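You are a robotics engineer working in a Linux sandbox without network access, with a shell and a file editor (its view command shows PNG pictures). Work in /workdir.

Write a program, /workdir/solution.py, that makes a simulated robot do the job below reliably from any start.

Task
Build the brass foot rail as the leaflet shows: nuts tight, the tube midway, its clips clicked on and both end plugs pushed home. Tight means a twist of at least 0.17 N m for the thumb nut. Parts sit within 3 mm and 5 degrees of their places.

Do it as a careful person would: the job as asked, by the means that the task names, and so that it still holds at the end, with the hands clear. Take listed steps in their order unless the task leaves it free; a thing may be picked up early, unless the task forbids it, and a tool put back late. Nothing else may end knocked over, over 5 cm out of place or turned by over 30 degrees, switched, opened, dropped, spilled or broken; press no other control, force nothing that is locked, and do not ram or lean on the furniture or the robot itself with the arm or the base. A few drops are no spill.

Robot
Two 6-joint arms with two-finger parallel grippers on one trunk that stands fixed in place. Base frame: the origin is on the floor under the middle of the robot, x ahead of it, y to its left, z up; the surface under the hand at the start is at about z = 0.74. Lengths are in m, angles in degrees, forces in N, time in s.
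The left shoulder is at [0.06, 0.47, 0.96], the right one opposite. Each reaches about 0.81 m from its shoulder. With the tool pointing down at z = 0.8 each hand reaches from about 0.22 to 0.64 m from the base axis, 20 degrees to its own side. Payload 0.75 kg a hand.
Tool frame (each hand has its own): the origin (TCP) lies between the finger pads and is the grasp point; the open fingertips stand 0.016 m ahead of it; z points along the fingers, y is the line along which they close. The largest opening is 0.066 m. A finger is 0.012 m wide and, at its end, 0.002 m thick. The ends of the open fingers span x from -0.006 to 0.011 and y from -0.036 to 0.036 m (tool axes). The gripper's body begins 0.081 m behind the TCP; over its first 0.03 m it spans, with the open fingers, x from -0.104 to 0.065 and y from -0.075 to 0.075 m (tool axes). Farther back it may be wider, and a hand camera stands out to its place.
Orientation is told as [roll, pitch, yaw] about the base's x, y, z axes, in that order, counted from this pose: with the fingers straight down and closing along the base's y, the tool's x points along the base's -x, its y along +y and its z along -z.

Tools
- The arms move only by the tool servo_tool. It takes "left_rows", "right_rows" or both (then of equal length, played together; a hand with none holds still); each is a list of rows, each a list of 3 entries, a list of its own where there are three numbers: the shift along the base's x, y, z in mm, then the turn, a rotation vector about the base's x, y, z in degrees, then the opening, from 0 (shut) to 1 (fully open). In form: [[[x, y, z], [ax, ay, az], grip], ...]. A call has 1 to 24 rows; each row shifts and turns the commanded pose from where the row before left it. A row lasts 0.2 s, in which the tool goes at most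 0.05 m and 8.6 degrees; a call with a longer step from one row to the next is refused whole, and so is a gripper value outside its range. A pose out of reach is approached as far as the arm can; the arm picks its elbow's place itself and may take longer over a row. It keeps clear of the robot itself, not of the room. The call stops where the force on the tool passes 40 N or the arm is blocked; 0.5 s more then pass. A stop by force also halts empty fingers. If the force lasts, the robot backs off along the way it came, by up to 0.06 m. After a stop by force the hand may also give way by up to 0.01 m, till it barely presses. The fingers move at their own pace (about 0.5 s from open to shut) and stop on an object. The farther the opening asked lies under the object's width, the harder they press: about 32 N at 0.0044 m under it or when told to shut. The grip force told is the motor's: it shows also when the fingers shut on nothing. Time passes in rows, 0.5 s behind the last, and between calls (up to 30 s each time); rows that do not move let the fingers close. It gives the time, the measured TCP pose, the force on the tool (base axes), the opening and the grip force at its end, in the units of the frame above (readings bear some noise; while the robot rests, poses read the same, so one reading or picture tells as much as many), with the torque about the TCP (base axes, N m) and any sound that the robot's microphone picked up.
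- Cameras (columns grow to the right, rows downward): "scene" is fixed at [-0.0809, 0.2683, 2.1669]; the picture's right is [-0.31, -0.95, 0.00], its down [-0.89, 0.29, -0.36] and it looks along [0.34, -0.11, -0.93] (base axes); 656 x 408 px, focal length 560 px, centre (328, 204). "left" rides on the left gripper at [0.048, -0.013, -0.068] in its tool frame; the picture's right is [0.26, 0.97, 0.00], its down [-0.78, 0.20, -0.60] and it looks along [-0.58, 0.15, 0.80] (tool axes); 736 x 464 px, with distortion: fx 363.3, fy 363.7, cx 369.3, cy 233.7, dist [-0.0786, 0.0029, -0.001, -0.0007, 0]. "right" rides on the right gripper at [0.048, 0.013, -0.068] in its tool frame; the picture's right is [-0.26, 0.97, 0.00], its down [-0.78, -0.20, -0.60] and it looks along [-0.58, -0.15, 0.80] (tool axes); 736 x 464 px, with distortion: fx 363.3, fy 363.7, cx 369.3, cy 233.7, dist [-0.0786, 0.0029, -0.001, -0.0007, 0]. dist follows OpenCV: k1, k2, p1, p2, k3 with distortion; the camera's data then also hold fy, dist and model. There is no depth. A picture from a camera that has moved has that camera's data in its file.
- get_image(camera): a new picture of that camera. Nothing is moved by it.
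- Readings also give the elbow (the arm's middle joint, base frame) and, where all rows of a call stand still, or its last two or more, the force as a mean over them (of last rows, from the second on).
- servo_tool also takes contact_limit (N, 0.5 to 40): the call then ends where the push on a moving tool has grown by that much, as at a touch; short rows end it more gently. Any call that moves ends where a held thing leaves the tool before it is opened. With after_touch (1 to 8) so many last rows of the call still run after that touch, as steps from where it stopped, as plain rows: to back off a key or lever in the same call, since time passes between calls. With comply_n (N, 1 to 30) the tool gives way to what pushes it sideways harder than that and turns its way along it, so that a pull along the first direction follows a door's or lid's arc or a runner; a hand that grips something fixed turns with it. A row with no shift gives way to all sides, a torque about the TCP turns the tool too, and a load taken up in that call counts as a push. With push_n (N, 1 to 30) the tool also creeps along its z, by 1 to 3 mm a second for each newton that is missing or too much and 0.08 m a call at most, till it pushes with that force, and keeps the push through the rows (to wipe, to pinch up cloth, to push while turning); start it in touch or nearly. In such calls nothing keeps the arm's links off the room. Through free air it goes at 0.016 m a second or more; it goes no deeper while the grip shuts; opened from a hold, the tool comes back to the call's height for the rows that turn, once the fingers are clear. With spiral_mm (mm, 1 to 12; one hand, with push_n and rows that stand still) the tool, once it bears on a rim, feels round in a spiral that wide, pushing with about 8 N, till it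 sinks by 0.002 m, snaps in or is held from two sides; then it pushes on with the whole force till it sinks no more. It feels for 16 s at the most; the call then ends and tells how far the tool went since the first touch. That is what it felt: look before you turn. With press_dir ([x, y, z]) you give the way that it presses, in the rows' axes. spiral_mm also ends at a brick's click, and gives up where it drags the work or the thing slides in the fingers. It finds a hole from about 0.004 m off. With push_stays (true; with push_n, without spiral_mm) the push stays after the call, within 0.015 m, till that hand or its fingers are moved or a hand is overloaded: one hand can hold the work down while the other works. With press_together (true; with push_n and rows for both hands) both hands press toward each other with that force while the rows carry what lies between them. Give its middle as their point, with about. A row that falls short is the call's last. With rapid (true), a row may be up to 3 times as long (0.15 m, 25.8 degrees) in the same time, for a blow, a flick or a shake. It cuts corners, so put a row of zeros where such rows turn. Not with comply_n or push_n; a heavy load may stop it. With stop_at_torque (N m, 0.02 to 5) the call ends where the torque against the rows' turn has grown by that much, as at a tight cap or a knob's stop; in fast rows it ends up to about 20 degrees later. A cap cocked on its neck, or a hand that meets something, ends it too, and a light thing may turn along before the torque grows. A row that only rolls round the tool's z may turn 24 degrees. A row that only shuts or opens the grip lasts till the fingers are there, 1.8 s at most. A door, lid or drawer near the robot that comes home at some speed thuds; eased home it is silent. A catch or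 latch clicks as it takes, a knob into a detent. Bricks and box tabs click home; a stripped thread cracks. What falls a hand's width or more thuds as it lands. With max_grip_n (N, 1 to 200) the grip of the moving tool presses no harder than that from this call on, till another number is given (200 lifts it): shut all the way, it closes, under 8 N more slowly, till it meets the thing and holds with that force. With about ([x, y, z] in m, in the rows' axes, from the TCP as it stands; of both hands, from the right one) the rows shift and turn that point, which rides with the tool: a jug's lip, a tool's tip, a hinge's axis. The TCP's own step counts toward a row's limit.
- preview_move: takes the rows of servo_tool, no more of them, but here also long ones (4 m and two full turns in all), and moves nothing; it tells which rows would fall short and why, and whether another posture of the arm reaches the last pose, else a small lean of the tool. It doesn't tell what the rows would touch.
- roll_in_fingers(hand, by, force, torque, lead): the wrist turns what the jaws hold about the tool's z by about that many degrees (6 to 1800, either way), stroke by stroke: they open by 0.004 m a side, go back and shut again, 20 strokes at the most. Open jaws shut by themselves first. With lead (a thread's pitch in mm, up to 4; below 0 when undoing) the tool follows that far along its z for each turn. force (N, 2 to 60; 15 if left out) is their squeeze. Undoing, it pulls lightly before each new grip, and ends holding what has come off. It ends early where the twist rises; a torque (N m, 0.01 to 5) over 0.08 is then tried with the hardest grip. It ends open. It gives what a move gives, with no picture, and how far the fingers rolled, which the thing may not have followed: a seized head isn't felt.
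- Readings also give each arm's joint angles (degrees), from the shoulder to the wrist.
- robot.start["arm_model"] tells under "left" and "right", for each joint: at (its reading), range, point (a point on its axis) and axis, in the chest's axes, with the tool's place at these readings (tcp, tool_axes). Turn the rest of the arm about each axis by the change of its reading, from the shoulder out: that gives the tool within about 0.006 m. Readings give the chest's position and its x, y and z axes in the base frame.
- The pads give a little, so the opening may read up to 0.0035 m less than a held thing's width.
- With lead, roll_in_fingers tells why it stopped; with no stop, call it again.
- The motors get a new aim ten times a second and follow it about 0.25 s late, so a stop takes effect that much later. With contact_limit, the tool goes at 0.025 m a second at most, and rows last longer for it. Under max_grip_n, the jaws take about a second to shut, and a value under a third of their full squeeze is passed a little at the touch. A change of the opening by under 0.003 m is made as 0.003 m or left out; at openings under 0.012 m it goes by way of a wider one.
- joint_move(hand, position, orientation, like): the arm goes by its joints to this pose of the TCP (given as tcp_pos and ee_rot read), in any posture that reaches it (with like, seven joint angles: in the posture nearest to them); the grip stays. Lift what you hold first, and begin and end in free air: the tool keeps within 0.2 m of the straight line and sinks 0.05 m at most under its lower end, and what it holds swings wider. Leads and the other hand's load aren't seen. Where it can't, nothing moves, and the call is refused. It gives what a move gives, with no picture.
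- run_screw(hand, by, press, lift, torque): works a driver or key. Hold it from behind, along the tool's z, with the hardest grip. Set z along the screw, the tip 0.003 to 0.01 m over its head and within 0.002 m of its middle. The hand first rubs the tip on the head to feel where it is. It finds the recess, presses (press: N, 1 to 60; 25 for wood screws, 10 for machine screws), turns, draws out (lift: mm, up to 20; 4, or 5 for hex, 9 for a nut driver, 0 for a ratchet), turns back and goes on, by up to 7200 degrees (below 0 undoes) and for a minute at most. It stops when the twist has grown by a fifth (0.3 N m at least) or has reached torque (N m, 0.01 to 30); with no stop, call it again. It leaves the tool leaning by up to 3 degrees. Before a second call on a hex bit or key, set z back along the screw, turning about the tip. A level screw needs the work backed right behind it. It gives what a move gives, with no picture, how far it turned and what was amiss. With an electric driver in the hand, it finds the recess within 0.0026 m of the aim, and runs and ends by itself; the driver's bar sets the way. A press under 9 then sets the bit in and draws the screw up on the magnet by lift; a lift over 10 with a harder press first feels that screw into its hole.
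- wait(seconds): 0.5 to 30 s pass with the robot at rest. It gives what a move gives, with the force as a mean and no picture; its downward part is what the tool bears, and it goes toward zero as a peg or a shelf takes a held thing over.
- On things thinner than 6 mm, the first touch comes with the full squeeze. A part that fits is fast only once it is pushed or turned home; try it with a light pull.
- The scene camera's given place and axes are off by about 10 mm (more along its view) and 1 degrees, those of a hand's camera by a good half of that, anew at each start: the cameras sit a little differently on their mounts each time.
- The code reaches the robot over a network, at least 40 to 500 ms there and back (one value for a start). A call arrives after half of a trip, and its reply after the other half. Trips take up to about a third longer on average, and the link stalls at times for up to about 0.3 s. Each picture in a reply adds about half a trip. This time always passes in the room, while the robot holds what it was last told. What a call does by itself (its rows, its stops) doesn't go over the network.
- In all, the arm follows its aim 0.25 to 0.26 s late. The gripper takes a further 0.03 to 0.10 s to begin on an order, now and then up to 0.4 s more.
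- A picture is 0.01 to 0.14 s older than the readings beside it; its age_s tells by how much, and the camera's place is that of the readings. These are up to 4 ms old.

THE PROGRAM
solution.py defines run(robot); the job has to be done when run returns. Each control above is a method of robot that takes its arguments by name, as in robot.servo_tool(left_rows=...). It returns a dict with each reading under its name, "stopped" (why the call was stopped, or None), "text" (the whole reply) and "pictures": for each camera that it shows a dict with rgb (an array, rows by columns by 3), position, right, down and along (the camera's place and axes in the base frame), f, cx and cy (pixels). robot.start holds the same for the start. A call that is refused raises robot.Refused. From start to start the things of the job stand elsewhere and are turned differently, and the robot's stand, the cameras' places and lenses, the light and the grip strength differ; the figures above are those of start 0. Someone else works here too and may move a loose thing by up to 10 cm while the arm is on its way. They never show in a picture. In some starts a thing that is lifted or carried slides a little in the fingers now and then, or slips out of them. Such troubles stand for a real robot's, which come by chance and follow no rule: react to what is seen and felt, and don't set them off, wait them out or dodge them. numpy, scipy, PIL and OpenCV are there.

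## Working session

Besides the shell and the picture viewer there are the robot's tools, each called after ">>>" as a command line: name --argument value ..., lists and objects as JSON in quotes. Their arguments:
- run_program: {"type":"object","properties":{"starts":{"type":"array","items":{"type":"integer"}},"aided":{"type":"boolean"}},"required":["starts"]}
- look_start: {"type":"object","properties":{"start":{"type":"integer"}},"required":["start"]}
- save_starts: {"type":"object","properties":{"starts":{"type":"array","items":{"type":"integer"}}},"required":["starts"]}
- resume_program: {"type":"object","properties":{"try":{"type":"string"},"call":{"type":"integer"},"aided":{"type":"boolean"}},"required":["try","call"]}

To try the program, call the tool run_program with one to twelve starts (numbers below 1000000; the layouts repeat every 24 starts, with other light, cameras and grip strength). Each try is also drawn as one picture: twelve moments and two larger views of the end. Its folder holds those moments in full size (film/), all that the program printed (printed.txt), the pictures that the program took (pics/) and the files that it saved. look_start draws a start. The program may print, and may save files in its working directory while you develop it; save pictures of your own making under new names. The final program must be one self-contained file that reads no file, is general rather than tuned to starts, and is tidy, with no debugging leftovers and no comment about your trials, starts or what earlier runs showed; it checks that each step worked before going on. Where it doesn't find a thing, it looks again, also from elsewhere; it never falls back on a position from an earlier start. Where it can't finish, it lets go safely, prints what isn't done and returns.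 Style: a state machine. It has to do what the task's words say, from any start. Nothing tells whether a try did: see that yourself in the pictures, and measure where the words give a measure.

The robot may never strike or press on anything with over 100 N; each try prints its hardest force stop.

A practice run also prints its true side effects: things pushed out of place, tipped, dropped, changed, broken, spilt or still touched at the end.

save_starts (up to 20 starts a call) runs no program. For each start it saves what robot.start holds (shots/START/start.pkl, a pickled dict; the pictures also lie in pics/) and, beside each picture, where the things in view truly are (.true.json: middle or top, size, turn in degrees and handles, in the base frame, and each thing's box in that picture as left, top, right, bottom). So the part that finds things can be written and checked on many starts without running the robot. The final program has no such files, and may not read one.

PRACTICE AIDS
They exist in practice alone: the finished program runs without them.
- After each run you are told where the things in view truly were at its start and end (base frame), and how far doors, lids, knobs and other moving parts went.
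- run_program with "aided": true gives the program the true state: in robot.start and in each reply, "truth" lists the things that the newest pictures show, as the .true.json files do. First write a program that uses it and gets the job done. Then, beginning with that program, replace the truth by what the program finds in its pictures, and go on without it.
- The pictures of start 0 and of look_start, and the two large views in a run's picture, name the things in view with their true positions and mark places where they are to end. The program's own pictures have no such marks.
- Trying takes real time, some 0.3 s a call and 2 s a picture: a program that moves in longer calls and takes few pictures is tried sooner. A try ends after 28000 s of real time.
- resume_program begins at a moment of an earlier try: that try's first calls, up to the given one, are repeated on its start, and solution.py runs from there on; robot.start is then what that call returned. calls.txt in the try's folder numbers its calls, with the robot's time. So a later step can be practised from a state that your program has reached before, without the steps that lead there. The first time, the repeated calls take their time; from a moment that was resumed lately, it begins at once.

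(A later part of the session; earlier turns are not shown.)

```bash
cd /workdir && grep '^==' runs/044_start226/log.txt | cut -c1-80; cat src/60_carry.py
```

```text
== find_board  call 0 clock 0 cpu 1 n 62
== find_parts  call 21 clock 35 cpu 10 n 158
== clear  call 21 clock 35 cpu 10 n 158
== find_parts  call 42 clock 87 cpu 14 n 158
== clear  call 42 clock 87 cpu 14 n 158
== fetch block0 call 42 clock 87 cpu 17 n 158
== fetch block0 call 57 clock 128 cpu 23 n 164
== insert block0 call 67 clock 151 cpu 26 n 164
== fetch block1 call 78 clock 172 cpu 27 n 164
== insert block1 call 88 clock 193 cpu 29 n 164
== fetch bracket2 call 102 clock 219 cpu 30 n 164
== insert bracket2 call 110 clock 236 cpu 31 n 164
== fetch bracket3 call 121 clock 256 cpu 33 n 164
== fetch bracket3 call 137 clock 289 cpu 35 n 164
== insert bracket3 call 150 clock 315 cpu 36 n 164
== fetch nut4 call 163 clock 341 cpu 38 n 164
== insert nut4 call 175 clock 367 cpu 40 n 164
== tighten nut4 call 186 clock 387 cpu 42 n 164
== fetch nut5 call 275 clock 613 cpu 45 n 164
== insert nut5 call 285 clock 633 cpu 47 n 164
== tighten nut5 call 311 clock 684 cpu 51 n 164
== fetch nut6 call 635 clock 1348 cpu 55 n 164
== insert nut6 call 647 clock 1375 cpu 57 n 164
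== tighten nut6 call 676 clock 1429 cpu 61 n 164
== fetch nut7 call 1091 clock 2292 cpu 65 n 164
== insert nut7 call 1100 clock 2310 cpu 67 n 164
== tighten nut7 call 1111 clock 2329 cpu 69 n 164
== lay tube8 call 1213 clock 2594 cpu 72 n 164
== fetch clip9 call 1235 clock 2636 cpu 74 n 164
== fetch clip9 call 1250 clock 2674 cpu 77 n 164
== insert clip9 call 1258 clock 2693 cpu 78 n 164
== snap clip9 call 1274 clock 2722 cpu 80 n 164
== fetch clip10 call 1287 clock 2746 cpu 81 n 164
== insert clip10 call 1295 clock 2765 cpu 81 n 164
== snap clip10 call 1313 clock 2798 cpu 84 n 164
== fetch plug11 call 1327 clock 2825 cpu 84 n 164
== insert plug11 call 1338 clock 2847 cpu 86 n 164
== fetch plug12 call 1354 clock 2876 cpu 89 n 164
== end at fetch call 1378


# ---------------------------------------------------------------- picking up, putting down and fitting

def approach(rig, arm, part, T, opening):
    """Brings the hand before a loose part and looks again; gives the motion by which the part lies otherwise than thought."""
    before, rig.last_seen = part.T, part.p
    park(rig, rig.other(arm))
    for view in (backed(T, 0.055), view_of(rig, arm, *part.p[:2], 0.2, 0, part.p[2])):
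        if view is not None:
            rig.travel({arm: view}, opening)
            part.stir(4, 5)
            share = observe(rig, rig.picture(arm), part).get(part, 0)
            log('  approach', part.kind, arm.name, round(share, 2), gap(before, part.T) / U)
            if share > 0.3:
                break
    else:
        part.sure = False
        raise Trouble(f"the {part.kind} is not where it was")
    motion = part.T @ inv(before)
    if strain(arm, motion @ T, planning=False) + crowding(rig.room(part), [motion @ T], opening, -0.5 * MM, -4 * MM) == np.inf:
        raise Trouble(f"the hand has no room at the {part.kind}")
    if arm.adrift or norm(gap(arm.T, backed(motion @ T, 0.055))[:3]) > 0.02:
        rig.travel({arm: backed(motion @ T, 0.055)})
    return motion


def grasp(rig, leg):
    arm, hold, part = leg.arm, leg.hold, leg.part
    T = approach(rig, arm, part, leg.grasp, hold.opening) @ leg.grasp
    rig.glide(arm, backed(T, 0.022))
    rig.settle({arm: backed(T, 0.022)}, (1.5, 1.5, 2.5), tries=3, most=5 * MM)
    rig.glide(arm, shifted(T, EZ * 0.5 * MM))
    rig.settle({arm: shifted(T, EZ * 0.5 * MM)}, (1, 1, 1), tries=4, most=3.5 * MM)
    log('  at', gap(T, arm.T) / U)
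    rig.set_grip(0, arm)
    log('  width', arm.width, gap(T, arm.T) / U)
    if hold.rough and arm.width > 0.009:
        hold.width = arm.width + 0.0015
    if abs(arm.width + 0.0015 - hold.width) > min(0.005, hold.width / 2):
        rig.set_grip(hold.opening, arm)
        rig.lose(part)
        raise Trouble(f"the fingers missed the {part.kind}")
    local = inv(T) @ part.T
    local[[0, 2], 3] = (inv(arm.T) @ part.T)[[0, 2], 3]
    part.put(local, [0.6, 0.3, 0.6, 0.5, 0.7, 0.5], arm)
    arm.held, arm.hold, arm.weight, part.merit = part, hold, WEIGHT[part.kind], 0.55
    rig.glide(arm, arm.true_at(rig.raised(arm, arm.q, 0.045, max(0.585, arm.linkage.stretch(arm.T)))), rest=2)
    if not hold.rough:
        check_hold(rig, arm)


def see_hold(rig, picture, references=()):
    """Measures how the part sits in the fingers, and how the hand stands to some fitted things; tells whether it could.

    That the part has slid a little, or far, is believed only where it explains the picture clearly better.
    """
    arm, model = picture.camera.parent, rig.model
    part, x, P, trials = arm.held, model.x, model.P, []
    before = part.local  # dev
    for slide, sink, tip, doubt in ((0.15, 0, 0.2, 0), (1.5, 1.5, 3, 0.1), (2.5, 6, 10, 0.15)):
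        model.x, model.P = x.copy(), P.copy()
        part.loosen([slide, slide / 5, slide, tip / 4, tip, tip / 4])
        part.loosen_along(arm.T[2, :3] * [1, 0, 1] * sink)
        share = rig.measure(picture, [part, *references], 0.25)[part]
        log('    trial', slide, round(share, 2), gap(before, part.local) / U)
        if not trials or part.shape.distance(carry(inv(part.local), [PAD]))[0] < 3 * MM:
            trials.append((share - doubt, share, model.x, model.P))
        if sink and max(trial[0] for trial in trials) > 0.75 * part.merit:
            break
    _, share, model.x, model.P = max(trials, key=lambda trial: trial[0])
    log('  hold', part.kind, round(share, 2), gap(before, part.local) / U, 'width', arm.width)
    if share > 0.27:
        arm.hold.tool, part.merit = inv(part.local), max(share, 0.45)
    return share > 0.27


def check_hold(rig, arm, references=()):
    if not see_hold(rig, rig.picture(arm), references):
        raise Trouble(f"the {arm.held.kind} can't be made out in the fingers")


def tool_for(arm, T_part):
    """The tool's pose that gives the held part this pose."""
    return T_part @ inv(arm.held.local)


def turn_frame(arm, T_part, T_tool):
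    """Takes that likeness of the held part for its frame which has pose T_part when the tool is at T_tool."""
    part = arm.held
    if T_tool is None:
        raise Trouble(f"the {part.kind} is not held so that it can be set in place")
    part.base = part.base @ min(likenesses(part.kind), key=lambda like: norm(gap(T_tool @ part.local @ like, T_part)[3:]))
    arm.hold.tool = inv(part.local)


def withdraw(rig, arm, push=None):
    """Draws an empty hand back along its fingers; where it catches on something, it is lifted off that."""
    if rig.glide(arm, backed(arm.T, 0.055), push=push, rest=2, may_stop=True):
        rig.glide(arm, shifted(arm.T, EZ * 0.035), push=0 * EZ)
        raise Trouble("the hand caught on something")


def release(rig, arm, opening):
    rig.last_seen, arm.held, arm.weight = arm.held.p, None, 0.0
    rig.set_grip(opening, arm)
    withdraw(rig, arm)


def put_down(rig, arm, rest):
    """Sets the held part down. One that is left to tip over, or may have turned in a rough grip, has to be looked for."""
    part = arm.held
    turn_frame(arm, rest, best_reach(arm, rig.room(), part.kind, rest, arm.hold, planning=False)[1])
    rig.travel({arm: shifted(tool_for(arm, rest), EZ * 0.03)})
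    picture = rig.picture(arm)
    if see_hold(rig, picture):
        observe(rig, picture)
    else:
        rig.dropped.add(part.kind)
    if rig.room().gap_to(footprint(part, rest), table=False) < 2 * MM:
        raise Trouble(f"the spot for the {part.kind} is not free")
    rig.glide(arm, shifted(tool_for(arm, rest), EZ * 0.008))
    arm.weight = 0.0
    rig.glide(arm, tool_for(arm, rest), push=-1.5 * EZ, speed=0.15)
    log('  put down', gap(rest, part.T) / U)
    part.merit = 0.3
    part.lay(pose((*part.p[:2], rest[2, 3]), turn(EZ * yaw_of(part.T @ inv(rest))) @ rest[:3, :3]), 3, 3)
    release(rig, arm, arm.hold.opening)
    if 0.5 < rest[2, 2] < 0.99 or arm.hold.rough and rest[2, 2] > -0.99:
        rig.lose(part)


def put_aside(rig, arm):
    """Sets a held part down on a free spot, upright if that can be done."""
    part, room = arm.held, rig.room()
    for margin, tip in [(0.025, UPRIGHT), (0.01, UPRIGHT)] + [(0.029, tip) for tip in LEANS[part.kind] + TIPS[part.kind]]:
        legs = (Leg(best_reach(arm, room, part.kind, rest, arm.hold, planning=False)[0], part, arm, arm.hold, rest=rest)
                for rest in resting_places(rig, part, [room], margin, arm, arm, tip))
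        for leg in cheapest(itertools.islice((leg for leg in legs if leg.cost < np.inf), 40)):
            return put_down(rig, arm, leg.rest)
    raise Trouble(f"there is no spot for the {part.kind}")


def let_go(rig):
    """Lowers what the hands hold onto whatever is below, opens them and draws them back."""
    arms = [arm for arm in rig.arms if arm.held is not None]
    part, room = arms[0].held, rig.room()
    points = carry(part.T, part.shape.hull)
    fall = next(d for d in np.arange(0, 1, 2 * MM) if room.gap_to(points - EZ * d) < MM
                or min(room.arm_gap(arm, arm.joints_for(shifted(arm.T, -EZ * d)), arm.width, None) for arm in arms) < MM)
    rig.glide_all({arm: shifted(arm.T, -EZ * fall) for arm in arms}, speed=0.2, may_stop=True)
    rig.lose(part)
    rig.set_grip(arms[0].hold.opening, *arms)
    rig.glide_all({arm: backed(arm.T, 0.055) for arm in arms})


def draw_nearer(rig, drag):
    arm, part = drag.arm, drag.part
    hole = carry(part.T, drag.hole)
    shift = carry(approach(rig, arm, part, drag.poses[0], 0), hole) - hole
    poses = [shifted(T, shift) for T in drag.poses]
    rig.glide(arm, shifted(poses[0], EZ * 0.006))
    rig.settle({arm: shifted(poses[0], EZ * 0.006)}, (0.8, 0.8, 1.5), FINGERTIP.mean(0))
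    rig.glide(arm, poses[0], push=-2 * EZ, speed=0.15)
    log('  hooked', gap(poses[0], arm.T) / U)
    rig.play(rig.lines({arm: poses[1:]}, pushes={arm: -2.5 * EZ}, rest=1), 0.12)
    log('  drawn', gap(poses[-1], arm.T) / U)
    part.lay(shifted(drag.end, shift), 8, 10)
    rig.last_seen = part.p
    rig.dropped.add(part.kind)
    rig.glide(arm, shifted(arm.T, EZ * 0.012), rest=0)
    rig.glide(arm, backed(arm.T, 0.06), rest=2)
    observe(rig, rig.picture(arm))


def line_up(rig, arm, place, out):
    """Holds the part that far before its place, and looks at both."""
    T = tool_for(arm, place.at(out))
    if strain(arm, T, planning=False) == np.inf:
        raise Trouble(f"the {place.kind} has turned too far in the fingers")
    (rig.glide(arm, T, rest=2) if norm(arm.p - T[:3, 3]) < 0.025 else rig.travel({arm: T}))
    if place.kind == "plug":
        place.host.part.loosen([1.5, 0, 0, 0, 0, 0])
    check_hold(rig, arm, rig.fitted_near(place.at()[:3, 3]))


def fit(rig, arm, place):
    """Threads the held part onto its studs or into its seat and lets it go there."""
    part = arm.held
    turn_frame(arm, place.at(), place.reach(arm, rig.room(), arm.hold, planning=False)[1])
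    line_up(rig, arm, place, place.clear + 0.024)
    entered = max(place.clear - 0.008, place.short)
    push, play = (0 * EZ, 2 * MM) if place.kind == "plug" else (-EZ, 3 * MM)
    slack, veer = 0.6 + 0.9 * np.abs(place.axis), np.zeros(3)
    for x, y in ((0, 0), (0, 0), (0, 1), (0, -1), (1, 0), (-1, 0), (1, 1), (-1, -1), (1, -1), (-1, 1)):
        line_up(rig, arm, place, place.clear + 0.007)

        def tool_at(out):
            return tool_for(arm, place.at(out) @ pose(np.array([x, y, 0]) * 1.1 * MM - veer))

        rig.settle({arm: tool_at(place.clear + 0.003)}, slack, part.local[:3, 3])
        log('  settled', gap(place.at(), part.T) / U)
        rig.glide(arm, tool_at(entered), push=push, speed=0.15, rest=2)
        log('  entered', gap(place.at(), part.T) / U)
        check_hold(rig, arm, rig.fitted_near(place.at()[:3, 3]))
        miss, angle = place.miss(part)
        log('  miss', miss / MM, angle / DEG, 'want', entered / MM)
        if miss[2] < (entered + place.clear) / 2 and norm(miss[:2]) < play and angle < 5 * DEG:
            if place.kind != "plug":
                arm.weight = 0.0
            if entered > place.short:
                rig.glide(arm, tool_at(place.short), push=push, speed=0.2, rest=2)
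                log('  home', gap(place.at(), part.T) / U)
            if place.kind != "plug" or norm(place.miss(part)[0][:2]) < 3 * MM:
                break
        veer = np.clip(miss * [0.3, 0.3, 0], -1.3 * MM, 1.3 * MM)
    else:
        rig.glide(arm, shifted(arm.T, place.axis * 0.03))
        raise Trouble(f"the {place.kind} does not go into its place")
    place.fill(part)
    release(rig, arm, place.opening(arm.hold))
    check_place(rig, arm, place)


def see_seat(rig, picture, place):
    """Measures a fitted part; tells whether the picture shows it in its seat."""
    part = place.part
    part.loosen(np.r_[0.3 + 2.5 * np.abs(place.home[:3, 2]), [0.3] * 3])
    shares = rig.measure(picture, rig.fitted_near(part.p), 0.25)
    miss, angle = place.miss(part)
    play = 1 + max(miss[2], 0) / 0.01
    log('  check', place.kind, [(p.kind, round(s, 2)) for p, s in shares.items()], miss / MM, angle / DEG)
    return shares[part] > 0.25 and miss[2] < place.most and norm(miss[:2]) < 3 * MM * play and angle < 5 * DEG * play


def check_place(rig, arm, place):
    """Gives how far a fitted part is from home. One that no view shows in its seat counts as loose again."""
    part, stand = place.part, arm.T
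    if see_seat(rig, rig.picture(arm), place):
        return place.miss(part)[0][2]
    views = [view_of(rig, arm, *part.p[:2], distance, swing, part.p[2])
             for distance, swing in ((0.18, 0), (0.2, 50), (0.2, -50), (0.27, 20), (0.3, -20))]
    for view in [view for view in views if view is not None][:2]:
        rig.travel({arm: view})
        if see_seat(rig, rig.picture(arm), place):
            rig.travel({arm: stand})
            return place.miss(part)[0][2]
    place.part, place.finished, rig.last_seen = None, False, part.p
    rig.dropped.add(place.kind)
    part.put(part.T, [3, 3, 4, 4, 4, 4])
    part.sure = False
    raise Trouble(f"the {place.kind} is not in its place")
```

```bash
cd /workdir && awk '/^== fetch block0 call 75/,/^== recover block1 call 197/' runs/044_start218/log.txt | cut -c1-250 | head -120
```

```text
== fetch block0 call 75 clock 160 cpu 50 n 164
leg block [0.33 0.46 0.74] left 40 50 4.8 None
  approach block left 0.5 [ 0.08 -0.41  0.01  0.    0.    0.06]
  at [-0.13  0.34  0.59  0.09 -0.2   0.03]
  width 0.0493 [-0.44  0.86  0.42  0.18 -0.15 -0.07]
    trial 0.15 0.66 [ 0.89  0.07  0.59  0.13 -0.05 -0.16]
    trial 1.5 0.66 [ 0.92  0.06  0.59  0.16 -0.04 -0.14]
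  hold block 0.66 [ 0.89  0.07  0.59  0.13 -0.05 -0.16] width 0.0493
== insert block0 call 82 clock 176 cpu 51 n 164
    trial 0.15 0.34 [-0.05  0.01 -0.07  0.01  0.12 -0.05]
    trial 1.5 0.35 [-0.43  0.23  0.19  0.19 -0.23  0.39]
    trial 2.5 0.36 [-0.54  0.26  0.3   0.39 -0.51  0.73]
  hold block 0.34 [-0.05  0.01 -0.07  0.01  0.12 -0.05] width 0.0493
    trial 0.15 0.4 [-0.08  0.03 -0.02  0.01  0.05  0.  ]
    trial 1.5 0.4 [-0.35  0.15  0.17  0.13 -0.29  0.32]
  hold block 0.4 [-0.08  0.03 -0.02  0.01  0.05  0.  ] width 0.0493
  settled [-1.72  1.15 39.46  0.24  0.27 -0.37]
  entered [-0.78  0.53 27.16  0.34  0.06 -0.23]
    trial 0.15 0.35 [-0.01  0.   -0.02  0.01 -0.02  0.02]
    trial 1.5 0.35 [-0.02  0.03 -0.01  0.07 -0.05  0.13]
  hold block 0.35 [-0.01  0.   -0.02  0.01 -0.02  0.02] width 0.0493
  miss [ 0.29  0.41 27.03] 0.4332114568117456 want 29.699999999999996
  home [-0.52  0.5   0.35  0.31 -0.44 -0.15]
  check block [('board', 0.7), ('block', 0.27)] [-0.21  0.18  1.49] 0.1667286360629414
== fetch block1 call 99 clock 206 cpu 53 n 164
leg block [0.5  0.39 0.74] left 0 50 0.6 None
  approach block left 0.35 [-0.68 -1.54  0.02  0.    0.   -0.17]
  at [-0.43  0.89  0.85  0.17  0.11 -0.17]
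  width 0.0493 [-0.35  0.89  0.42  0.36 -0.04 -0.16]
    trial 0.15 0.6 [-0.33  0.07 -0.09  0.2   0.1  -0.08]
    trial 1.5 0.59 [-0.39  0.06 -0.09  0.24  0.13 -0.09]
  hold block 0.6 [-0.33  0.07 -0.09  0.2   0.1  -0.08] width 0.0493
== insert block1 call 106 clock 219 cpu 55 n 164
    trial 0.15 0.37 [-0.12 -0.01  0.04  0.   -0.01  0.01]
    trial 1.5 0.36 [-0.41 -0.03  0.07  0.01  0.06  0.02]
    trial 2.5 0.36 [-0.49 -0.02  0.09  0.02  0.1   0.01]
  hold block 0.37 [-0.12 -0.01  0.04  0.   -0.01  0.01] width 0.0493
    trial 0.15 0.29 [-0.06 -0.   -0.02  0.    0.01  0.01]
    trial 1.5 0.29 [-0.24  0.   -0.01  0.    0.08 -0.  ]
    trial 2.5 0.29 [-0.29  0.01  0.   -0.02  0.1  -0.01]
  hold block 0.29 [-0.06 -0.   -0.02  0.    0.01  0.01] width 0.0493
  settled [-0.04 -0.09 40.2   0.09 -0.05  0.09]
  entered [-0.37  0.27 28.6   0.1   0.04  0.06]
    trial 0.15 0.33 [-0.01  0.   -0.05 -0.    0.02 -0.  ]
    trial 1.5 0.32 [-0.04  0.01 -0.06 -0.01  0.05 -0.01]
    trial 2.5 0.32 [-0.07  0.01 -0.06 -0.02  0.06 -0.02]
  hold block 0.33 [-0.01  0.   -0.05 -0.    0.02 -0.  ] width 0.0493
  miss [ 0.34 -0.11 28.73] 0.16714315178954814 want 29.699999999999996
  home [-0.93  0.32  0.    0.04  0.31 -0.09]
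  check block [('board', 0.68), ('block', 0.15)] [ 0. -0. -0.] 2.00307128533986e-18
  check block [('board', 0.71), ('block', 0.22)] [ 0. -0. -0.] 2.0089761652368467e-18
  check block [('board', 0.72), ('block', 0.14)] [ 0. -0.  0.] 1.9485265507220065e-18
insert: the block is not in its place
== recover block1 call 123 clock 249 cpu 57 n 164
== find_parts block1 call 123 clock 249 cpu 57 n 164
  examine block [515.19 211.83 771.8 ] 3 pictures 3 options [([0.509, 0.205, 0.771], -90.0, 0, [0.762, 0.781])]
    option block [515.19 211.83 762.74] [0. 0. 1.] [0.75 0.14 0.14] [256 254 211] -> [514.71 212.15 762.88] [ 0. -0.  1.]
    option block [515.47 222.01 762.3 ] [0. 0. 1.] [0.75 0.15 0.14] [257 254 206] -> [514.73 212.25 762.88] [ 0. -0.  1.]
    option block [488.4  189.27 785.4 ] [0. 0. 1.] [0.73 0.1  0.16] [266 268 210] -> [514.49 211.75 764.67] [ 0. -0.  1.]
search ['block']
search ['block']
search ['block']
search ['block']
search ['block']
search ['block']
search ['block']
search ['block']
search ['block']
search ['block']
search ['block']
search ['block']
search ['block']
search ['block']
search ['block']
search ['block']
search ['block']
search ['block']
search ['block']
search ['block']
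  new clip 1 0.42 [511.58 268.67 780.53] [-0. -0.  1.] []
search ['block']
search ['block']
  new block 1 0.41 [497.83 209.14 786.25] [-1.   -0.06 -0.07] [([0.509, 0.205, 0.771], -90.0, 0, [0.762, 0.781])]
  examine block [497.83 209.14 786.25] 3 pictures 4 options [([0.509, 0.205, 0.771], -90.0, 0, [0.762, 0.781])]
    option block [515.19 211.83 762.74] [0. 0. 1.] [0.74 0.2  0.14] [256 318 197] -> [514.4  212.09 762.8 ] [ 0. -0.  1.]
    option block [506.86 209.67 786.86] [-1.   -0.06 -0.07] [0.45 0.06 0.18] [136 184  88] -> [538.23 211.2  759.06] [-1.   -0.01 -0.01]
    option block [514.66 222.03 762.3 ] [0. 0. 1.] [0.74 0.2  0.13] [254 317 197] -> [514.39 212.13 762.78] [ 0. -0.  1.]
    option block [487.81 191.61 785.4 ] [0. 0. 1.] [0.73 0.09 0.14] [263 314 195] -> [514.02 211.49 764.98] [0. 0. 1.]
search ['block']
search ['block']
search ['block']
search ['block']
search ['block']
== clear block1 call 197 clock 405 cpu 88 n 176
== fetch block1 call 197 clock 405 cpu 90 n 176
fetch: no block can be picked up
== recover block1 call 197 clock 405 cpu 91 n 176
```

View /workdir/runs/044_start218/film.png

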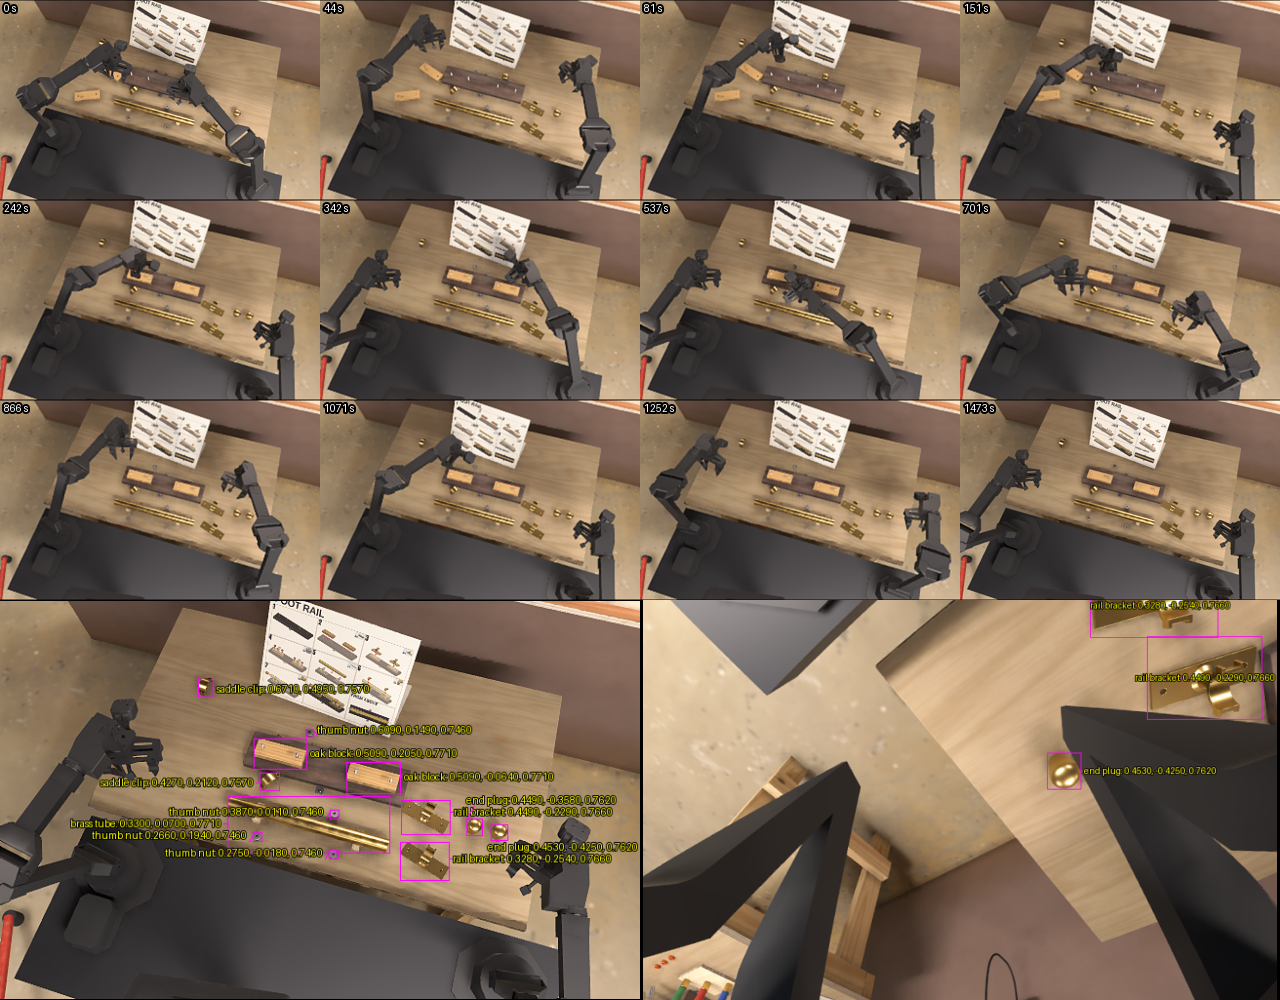

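```bash
cd /workdir && cat src/30_model.py | sed -n 1,246p; cat src/20_picture.py; cat dev/pic.py
```

```text
# ---------------------------------------------------------------- the estimate of where everything is

class Frame:
    """A pose, relative to its parent, whose error is a part of the model's state."""

    is_loose = False

    def __init__(self, model, size=6, shape=None):
        self.model, self.shape = model, shape
        self.index = model.grow(size)
        self.basis = np.eye(6, size)
        self.parent, self.base = None, np.eye(4)

    def put(self, base, spread, parent=None):
        """Starts the estimate anew; spread is in mm and degrees, in the parent's axes."""
        self.base, self.parent = base, parent
        self.model.x[self.index] = 0
        self.model.P[self.index] = 0
        self.model.P[:, self.index] = 0
        self.loosen(spread)

    def loosen(self, spread):
        i = self.index[:6]
        self.model.P[i, i] += (np.asarray(spread, float) * np.repeat([MM, DEG], 3)) ** 2

    def loosen_along(self, shift):
        self.model.P[np.ix_(self.index[:3], self.index[:3])] += np.outer(shift, shift) * MM ** 2

    @property
    def local(self):
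        return moved(self.base, self.basis @ self.model.x[self.index])

    @property
    def T(self):
        return self.local if self.parent is None else self.parent.T @ self.local

    @property
    def p(self):
        return self.T[:3, 3]

    def slopes(self, points, directions):
        """How far points riding on this frame go along the directions, per unit of state."""
        J = np.zeros((len(points), len(self.model.x)))
        frame = self
        while frame is not None:
            R = np.eye(3) if frame.parent is None else frame.parent.T[:3, :3]
            J[:, frame.index] += np.c_[directions @ R, np.cross(points - frame.p, directions) @ R] @ frame.basis
            frame = frame.parent
        return J


class Outline:
    """The edge points of one body that a picture should show."""

    def __init__(self, picture, body, others, spacing):
        shape, T = body.shape, body.T
        self.picture, self.body = picture, body
        to_camera = inv(picture.camera.T) @ T
        eye = inv(to_camera)[:3, 3]
        view = unit(eye - shape.points)
        a, b = (shape.side_a * view).sum(1), (shape.side_b * view).sum(1)
        rim = (a > 0) != (b > 0)
        k = np.flatnonzero((rim | (shape.sharp & (np.minimum(a, b) > 0.08))) & shape.exact)
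        local = carry(to_camera, shape.points[k])
        pixels = picture.project(local)
        keep = picture.inside(pixels, 4) & (local[:, 2] > 0.02)
        k, local, pixels = k[keep], local[keep], pixels[keep]
        outward = unit(shape.side_a[k] + shape.side_b[k])
        ahead = picture.project(local + shape.tangents[k] @ to_camera[:3, :3].T * 1e-4) - pixels
        normal = unit(ahead[:, ::-1] * [1, -1])
        aside = picture.project(local + outward @ to_camera[:3, :3].T * 1e-4) - pixels
        normal *= np.where((normal * aside).sum(1) < 0, -1, 1)[:, None]
        cell = np.c_[pixels // spacing, np.arctan2(normal[:, 1], normal[:, 0]) // 0.8, rim[k]]
        first = np.unique(cell, axis=0, return_index=True)[1]
        first = first[np.linalg.norm(ahead[first], axis=1) * local[first, 2] > 0.25e-4 * picture.focal[0]]
        k, self.pixels, self.normal = k[first], pixels[first], normal[first]
        self.k, self.points, self.rim = k, shape.points[k], rim[k]
        self.inner, self.outer = shape.point_stuff[k], np.full(len(k), ANY)
        if len(k):
            self.drop_hidden(carry(T, self.points + outward[first] * 2e-4), others)
        self.weight = np.where(self.rim, 1.0, 0.5)

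    def drop_hidden(self, probes, others):
        picture = self.picture
        camera = picture.camera.T
        eye = camera[:3, 3]
        far = np.linalg.norm(probes - eye, axis=1)
        rays = np.r_[unit(probes - eye), picture.rays(self.pixels + 3 * self.normal) @ camera[:3, :3].T,
                     picture.rays(self.pixels - 2 * self.normal) @ camera[:3, :3].T]
        depth, stuff, who = (part.reshape(3, -1) for part in cast(others, eye, rays))
        foreign = who[1:] != id(self.body)
        keep = (depth[0] > far - 1e-4) & ~(foreign & (depth[1:] < far - 0.02)).any(0)
        self.outer = np.where(self.rim | (depth[1] < far + 0.01), stuff[1], ANY)
        if self.body.shape.material == BLACK:
            self.outer[self.outer != BLACK] = NOT_BLACK
        self.inner = np.where(depth[2] < far + 0.01, stuff[2], ANY)
        for name in ("k", "points", "pixels", "normal", "rim", "inner", "outer"):
            setattr(self, name, getattr(self, name)[keep])

    def suits(self, k, shifts, pace):
        """How well the edges at points k and the colours on both their sides agree, for each set of pixel shifts."""
        picture, normal = self.picture, self.normal[k]
        pixels = self.pixels[k].astype(np.float32) + shifts
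        off = (max(2.2, 0.7 * pace) * normal).astype(np.float32)
        direction = np.round(np.arctan2(normal[:, 1], normal[:, 0]) * 8 / np.pi).astype(int) % 8
        fit = 2 * picture.share(direction, pixels, picture.edge_maps(pace))
        for own, other, at in ((self.inner[k], self.outer[k], pixels - off), (self.outer[k], self.inner[k], pixels + off)):
            fit = fit + picture.share(own, at) * (own != ANY) - 0.5 * picture.share(other, at) * (other != ANY) * (other != own)
        return (fit * picture.inside(pixels)).mean(1)

    def found(self):
        """The share of the edges that were found. A loose part may have slid along its edges, so it needs them all round."""
        seen, due = ((self.normal.T * weight) @ self.normal for weight in (self.trust, self.weight))
        weakest = np.linalg.eigvals(np.linalg.solve(due + np.eye(2), seen + 0.4 * np.eye(2))).real.min()
        return float(min(self.trust.sum() / self.weight.sum(), 1.5 * weakest if self.body.is_loose else 1.0))

    def now(self):
        """The pixels at the present estimate."""
        return self.picture.project(carry(inv(self.picture.camera.T) @ self.body.T, self.points))

    def slopes(self, normal):
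        camera = self.picture.camera
        T = camera.T
        points = carry(self.body.T, self.points)
        local = carry(inv(T), points)
        pixels = self.picture.project(local)
        gradient = np.stack([((self.picture.project(local + e * 1e-5) - pixels) * normal).sum(1)
                             for e in np.eye(3)], 1) @ T[:3, :3].T * 1e5
        return self.body.slopes(points, gradient) - camera.slopes(points, gradient)


def cast(bodies, eye, rays):
    """Distance to and material of what each ray meets first: a body or the table's plane."""
    depth = np.where(rays[:, 2] < -1e-3, (TABLE_Z - 3e-4 - eye[2]) / np.minimum(rays[:, 2], -1e-3), 9.0)
    stuff = np.where(on_table(eye + rays * depth[:, None]), TABLE, ANY)
    who = np.full(len(rays), -1)
    for body in bodies:
        T = body.T
        d, s = body.shape.cast(carry(inv(T), eye), rays @ T[:3, :3])
        stuff = np.where(d < depth, s, stuff)
        who = np.where(d < depth, id(body), who)
        depth = np.minimum(d, depth)
    return depth, stuff, who


def on_table(points):
    return (points[..., 0] > 0.2) & (points[..., 0] < 0.82) & (np.abs(points[..., 1]) < 0.63)


class Model:
    """A Kalman filter over the poses of hands, cameras and parts, updated by picture edges."""

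    def __init__(self):
        self.x, self.P, self.spare = np.zeros(0), np.zeros((0, 0)), []

    def grow(self, size):
        if size == 6 and self.spare:
            return self.spare.pop()
        self.x, self.P = np.pad(self.x, (0, size)), np.pad(self.P, (0, size))
        return np.arange(len(self.x) - size, len(self.x))

    def solve(self, start, J, residual, weight):
        """One Gauss-Newton step from the present state, with the prior at start."""
        A = (J * weight[:, None]).T @ J
        b = J.T @ (weight * (residual + J @ (self.x - start)))
        self.x = start + np.linalg.solve(np.eye(len(b)) + self.P @ A, self.P @ b)
        return A

    def slide(self, outline, start):
        """Moves the estimate to where a shifted, turned and scaled outline suits the colours best."""
        k = np.flatnonzero(outline.rim | (outline.inner != outline.outer))
        if len(k) < 12:
            return None
        J = [outline.slopes(np.tile(e, (len(outline.points), 1))) for e in np.eye(2)]
        middle = outline.pixels.mean(0)
        arm = outline.pixels - middle
        size = np.sqrt((arm ** 2).sum(1).mean())
        modes = [(1 + 0 * arm[:, 0], 0 * arm[:, 0]), (0 * arm[:, 0], 1 + 0 * arm[:, 0]),
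                 (-arm[:, 1] / size, arm[:, 0] / size), (arm[:, 0] / size, arm[:, 1] / size)]
        rows = np.array([(a @ J[0] + b @ J[1]) / len(arm) for a, b in modes])
        sigma = np.sqrt(np.einsum("ij,jk,ik->i", rows, self.P, rows))
        if sigma.max() < 2:
            return None
        k = k[np.linspace(0, len(k) - 1, min(len(k), 90)).astype(int)]
        field = np.array(modes, np.float32).transpose(0, 2, 1)
        best, reach = np.zeros((1, 4)), np.minimum(3 * sigma, [90, 90, 0.3 * size, 0.2 * size])
        pace = float(np.clip(reach[:2].max() / 10, 1.5, max(size / 5, 1.5)))
        while True:
            counts = np.minimum(reach / pace + 0.3, [22, 22, 2, 1] if reach[:2].max() > 3 * pace else 2).astype(int)
            steps = pace * np.array(list(itertools.product(*[range(-n, n + 1) for n in counts])))
            grid = (best[:, None] + steps).reshape(-1, 4)
            score = np.concatenate([outline.suits(k, np.tensordot(part, field[:, k], 1), pace)
                                    for part in np.array_split(grid.astype(np.float32), 1 + len(grid) // 2000)])
            score -= 0.015 * ((grid / np.maximum(sigma, 1)) ** 2).sum(1)
            if pace <= 1.5:
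                return outline, outline.pixels + np.tensordot(grid[score.argmax()], field, 1)
            best = []
            while len(best) < 3 and score.max() > -9:
                best.append(grid[score.argmax()])
                score[np.abs(grid - best[-1])[:, :2].max(1) < 1.5 * pace] = -9
            best, reach, pace = np.array(best), np.minimum(3 * sigma, pace), max(pace / 2.5, 1.5)

    def follow(self, start, aims):
        for _ in range(3):
            J, residual, weight = [], [], []
            for outline, aim in aims:
                for axis, e in enumerate(np.eye(2)):
                    J.append(outline.slopes(np.tile(e, (len(aim), 1))))
                    residual.append((aim - outline.now())[:, axis])
                    weight.append(np.full(len(aim), 1.0 / len(aim)))
            self.solve(start, np.vstack(J), np.concatenate(residual), np.concatenate(weight))

    def fit(self, views, bodies, search=True):
        """Updates the state by the edges of (picture, body) pairs; gives each pair's share of edges found."""
        start = self.x.copy()
        aims = []
        for picture, body in views if search else ():
            aim = self.slide(Outline(picture, body, bodies, 5), start)
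            if aim:
                aims.append(aim)
                self.follow(start, aims)
        A, found = 0, []
        for reach, sigmas in ((12, (5, 4, 3, 2.5)), (6, (2.5, 2, 1.5, 1.2)), (3.5, (1.0, 0.8, 0.7, 0.7))):
            outlines = [Outline(picture, body, bodies, 4) for picture, body in views]
            used = [o for o in outlines if len(o.points) >= 6]
            if not used:
                return [0.0] * len(views)
            for o in used:
                o.offsets, o.merits = o.picture.edges_across(o, reach)
                o.J = o.slopes(o.normal)
            for sigma in sigmas:
                residual, weight = [], []
                for o in used:
                    miss = o.offsets - ((o.now() - o.pixels) * o.normal).sum(1)[:, None]
                    like = o.merits ** 2 * np.exp(-0.5 * (miss / sigma) ** 2)
                    total = like.sum(1)
                    residual.append((like * miss).sum(1) / (total + 1e-9))
                    o.trust = total / (total + 0.15) * o.weight
                    weight.append(o.trust / max(sigma, 1.0) ** 2 * min(1.0, 100 / o.weight.sum()))
                A = self.solve(start, np.vstack([o.J for o in used]), np.concatenate(residual), np.concatenate(weight))
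            found = [o.found() if o in used else 0.0 for o in outlines]
        P = np.linalg.solve(np.eye(len(self.x)) + self.P @ A, self.P)
        self.P = (P + P.T) / 2
        return found


# ---------------------------------------------------------------- pictures

def step_up(x, low, high):
    return np.clip((x - low) / (high - low), 0, 1)


class Picture:
    """One camera picture, its lens and, per pixel, how well each material fits."""

    def __init__(self, data, camera):
        self.camera = camera
        self.rgb = data["rgb"].astype(np.float32)
        self.height, self.width = self.rgb.shape[:2]
        self.focal = np.array([data["f"], data.get("fy", data["f"])], float)
        self.centre = np.array([data["cx"], data["cy"]], float) - 0.5
        self.dist = np.asarray(data.get("dist", np.zeros(5)), float)
        self.material, self.shadow, self.edges = None, None, {}

    def project(self, points):
        """Pixels of points in the camera's frame; far outside for points out of view."""
        z = np.maximum(points[:, 2], 1e-4)
        x, y = points[:, 0] / z, points[:, 1] / z
        k1, k2, p1, p2, k3 = self.dist
        r2 = np.minimum(x * x + y * y, 2.5)
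        gain = 1 + r2 * (k1 + r2 * (k2 + r2 * k3))
        return np.c_[x * gain + 2 * p1 * x * y + p2 * (r2 + 2 * x * x),
                     y * gain + 2 * p2 * x * y + p1 * (r2 + 2 * y * y)] * self.focal + self.centre

    def rays(self, pixels):
        flat = (np.asarray(pixels, float).reshape(-1, 1, 2) - self.centre) / self.focal
        flat = cv2.undistortPoints(flat, np.eye(3), self.dist)[:, 0]
        return unit(np.c_[flat, np.ones(len(flat))])

    def grid(self, cell):
        columns, rows = (np.arange(size // cell) * cell + (cell - 1) / 2 for size in (self.width, self.height))
        return np.stack(np.meshgrid(columns, rows), -1).reshape(-1, 2)

    def inside(self, pixels, margin=0):
        return ((pixels >= margin) & (pixels <= np.array([self.width, self.height]) - 1 - margin)).all(-1)

    def sort_colours(self, on_table):
        """Tells the materials by their hue against that of the table, seen at these pixels."""
        smooth = cv2.GaussianBlur(self.rgb, (0, 0), 0.9)
        level = np.log(smooth + 6)
        light, red, yellow = level.mean(2), level[..., 0] - level[..., 1], level[..., 1] - level[..., 2]
        u, v = on_table.astype(int).T
        seen = np.c_[light[v, u], red[v, u], yellow[v, u]]
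        wood = (seen[:, 0] > 4.0) & (seen[:, 2] > 0.09) & (seen[:, 2] < 0.45)
        usual = np.array([4.7, 0.15, 0.24])
        if wood.sum() > 20:
            usual = np.median(seen[wood], 0)
            usual = np.median(seen[wood & (np.abs(seen[:, 2] - usual[2]) <= 0.07)].tolist() + [usual], 0)
        light, red, yellow = (level - np.float32(base) for level, base in zip((light, red, yellow), usual))
        glare = step_up(smooth[..., 0], 225, 245) * step_up(-red, 0.0, 0.05)
        self.shadow = shadow = step_up(-light, 0.7, 1.2)
        table = np.maximum(step_up(-np.hypot(red, yellow), -0.13, -0.07), 0.7 * shadow)
        walnut = np.maximum(step_up(-yellow, 0.06, 0.13) * step_up(-light, -0.1, 0.2) * step_up(red, -0.1, -0.04),
                            0.7 * shadow)
        oak = step_up(yellow + red, 0.08, 0.16) * step_up(-yellow, -0.5, -0.35) * step_up(red, 0.0, 0.05) * (1 - 0.7 * shadow)
        brass = np.maximum(step_up(yellow, 0.07, 0.16) * (1 - 0.3 * shadow), glare)
        steel = step_up(-red, 0.03, 0.07) * step_up(-yellow, 0.09, 0.16) * step_up(light, -1.1, -0.7)
        ground = cv2.morphologyEx(light, cv2.MORPH_OPEN, np.ones((45, 45), np.uint8))
        gleam = step_up(-ground, 1.3, 1.7) * step_up(light - ground, 0.5, 0.8) * step_up(-light, 0.5, 0.8)
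        steel = np.maximum(steel, gleam * cv2.dilate(steel, np.ones((25, 25), np.uint8)))
        black = step_up(-light, 0.2, 0.6) * step_up(-yellow, 0.03, 0.12)
        paper = step_up(light, 0.08, 0.22) * step_up(-yellow, 0.08, 0.15)
        self.material = np.stack([(255 * m).astype(np.uint8)
                                  for m in (table, walnut, oak, brass, steel, black, paper, 1 - black, np.ones_like(light))])

    def share(self, layer, pixels, maps=None):
        """How well each pixel fits the material given for it, or its value in a layer of other maps."""
        u = np.clip(pixels[..., 0] + 0.5, 0, self.width - 1).astype(int)
        v = np.clip(pixels[..., 1] + 0.5, 0, self.height - 1).astype(int)
        return (self.material if maps is None else maps)[layer, v, u] * np.float32(1 / 255)

    def edge_maps(self, pace):
        """For eight directions across an edge, how clear an edge lies within half a pace of each pixel."""
        size = 2 * int(pace / 2) + 1
        if not self.edges:
            smooth = cv2.GaussianBlur(self.rgb, (0, 0), 0.8)
            slopes = [cv2.Sobel(smooth, -1, *axis, scale=0.25) for axis in ((1, 0), (0, 1))]
            mix = np.float32([[1 / 3, 1, 0.58], [1 / 3, -1, 0.58], [1 / 3, 0, -1.15]])
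            u, v = (slope @ mix for slope in slopes)
            uu, uv, vv = ((a * b) @ np.ones(3, np.float32) for a, b in ((u, u), (u, v), (v, v)))
            strength = np.sqrt(np.hypot(uu - vv, 2 * uv))
            clear = np.tanh(np.maximum(strength - 2.5, 0) / (6 + 0.08 * (smooth @ mix[:, 0])))
            clear *= step_up(strength / (cv2.dilate(strength, np.ones((5, 5), np.uint8)) + 1e-3), 0.4, 0.8)
            direction = np.arctan2(2 * uv, uu - vv)
            self.edges[1] = np.array([(255 * clear * step_up(np.cos(direction - np.float32(k * np.pi / 4)), 0.3, 0.85)).astype(np.uint8)
                                      for k in range(8)])
        if size not in self.edges:
            self.edges[size] = np.array([cv2.dilate(m, np.ones((size, size), np.uint8)) for m in self.edges[1]])
        return self.edges[size]

    def edges_across(self, outline, reach):
        """The best few colour edges along each outline normal: offsets and their merits."""
        offsets = np.arange(-reach - 1.5, reach + 1.6, 0.5)
        normal = outline.normal[:, None]
        line = outline.pixels[:, None] + offsets[None, :, None] * normal
        along = normal[..., ::-1] * [1, -1]
        colour = sum(cv2.remap(self.rgb, (line + k * along).astype(np.float32), None, cv2.INTER_LINEAR,
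                               borderMode=cv2.BORDER_REPLICATE) for k in (-1.5, -0.5, 0.5, 1.5)) / 4
        change = colour[:, 4:] - colour[:, :-4]
        grey = change.mean(2)
        strength = np.sqrt(grey ** 2 + 2 * ((change - grey[..., None]) ** 2).sum(2))
        before, middle, after = strength[:, :-2], strength[:, 1:-1], strength[:, 2:]
        line, level = line[:, 3:-3], colour[:, 3:-3].mean(2)
        merit = np.tanh(np.maximum(middle - 2.5, 0) / (6 + 0.08 * level))
        merit *= (middle >= before) & (middle > after) & self.inside(line, 2)
        merit *= 0.25 + 0.75 * self.share(outline.inner[:, None], line - 2.2 * normal)
        merit *= 0.25 + 0.75 * self.share(outline.outer[:, None], line + 2.2 * normal)
        exact = offsets[3:-3] + 0.25 * (after - before) / np.maximum(2 * middle - before - after, 1e-6)
        best = np.argsort(-merit, 1)[:, :6]
        return np.take_along_axis(exact, best, 1), np.take_along_axis(merit, best, 1)

# pic.py rundir call [call...]: pictures taken at or just before those calls
exec(open('/workdir/dev/lib.py').read())
d=sys.argv[1]; R=[e for e in loadrec(d) if e[0]!='note']; ims=[]; sc=float([a for a in sys.argv if a[0]=='x'][0][1:]) if any(a[0]=='x' for a in sys.argv) else .7
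import re
m=re.search(r'call (\d+)',open(d+'/log.txt').read()); off=int(m.group(1))
for c in [int(a) for a in sys.argv[2:] if a[0]!='x']:
    k=max(i for i,e in enumerate(R) if i+off<=c and e[0]=='get_image'); cam,p=list(R[k][2]['pictures'].items())[0]
    im=cv2.resize(cv2.rotate(cv2.imread(p['file']),cv2.ROTATE_180),(int(736*sc),int(464*sc)),interpolation=cv2.INTER_AREA); cv2.putText(im,f'{k+off} {cam}',(5,15),0,.5,(0,0,255)); ims.append(im)
grid(ims,min(len(ims),int(1600/736/sc)))
```

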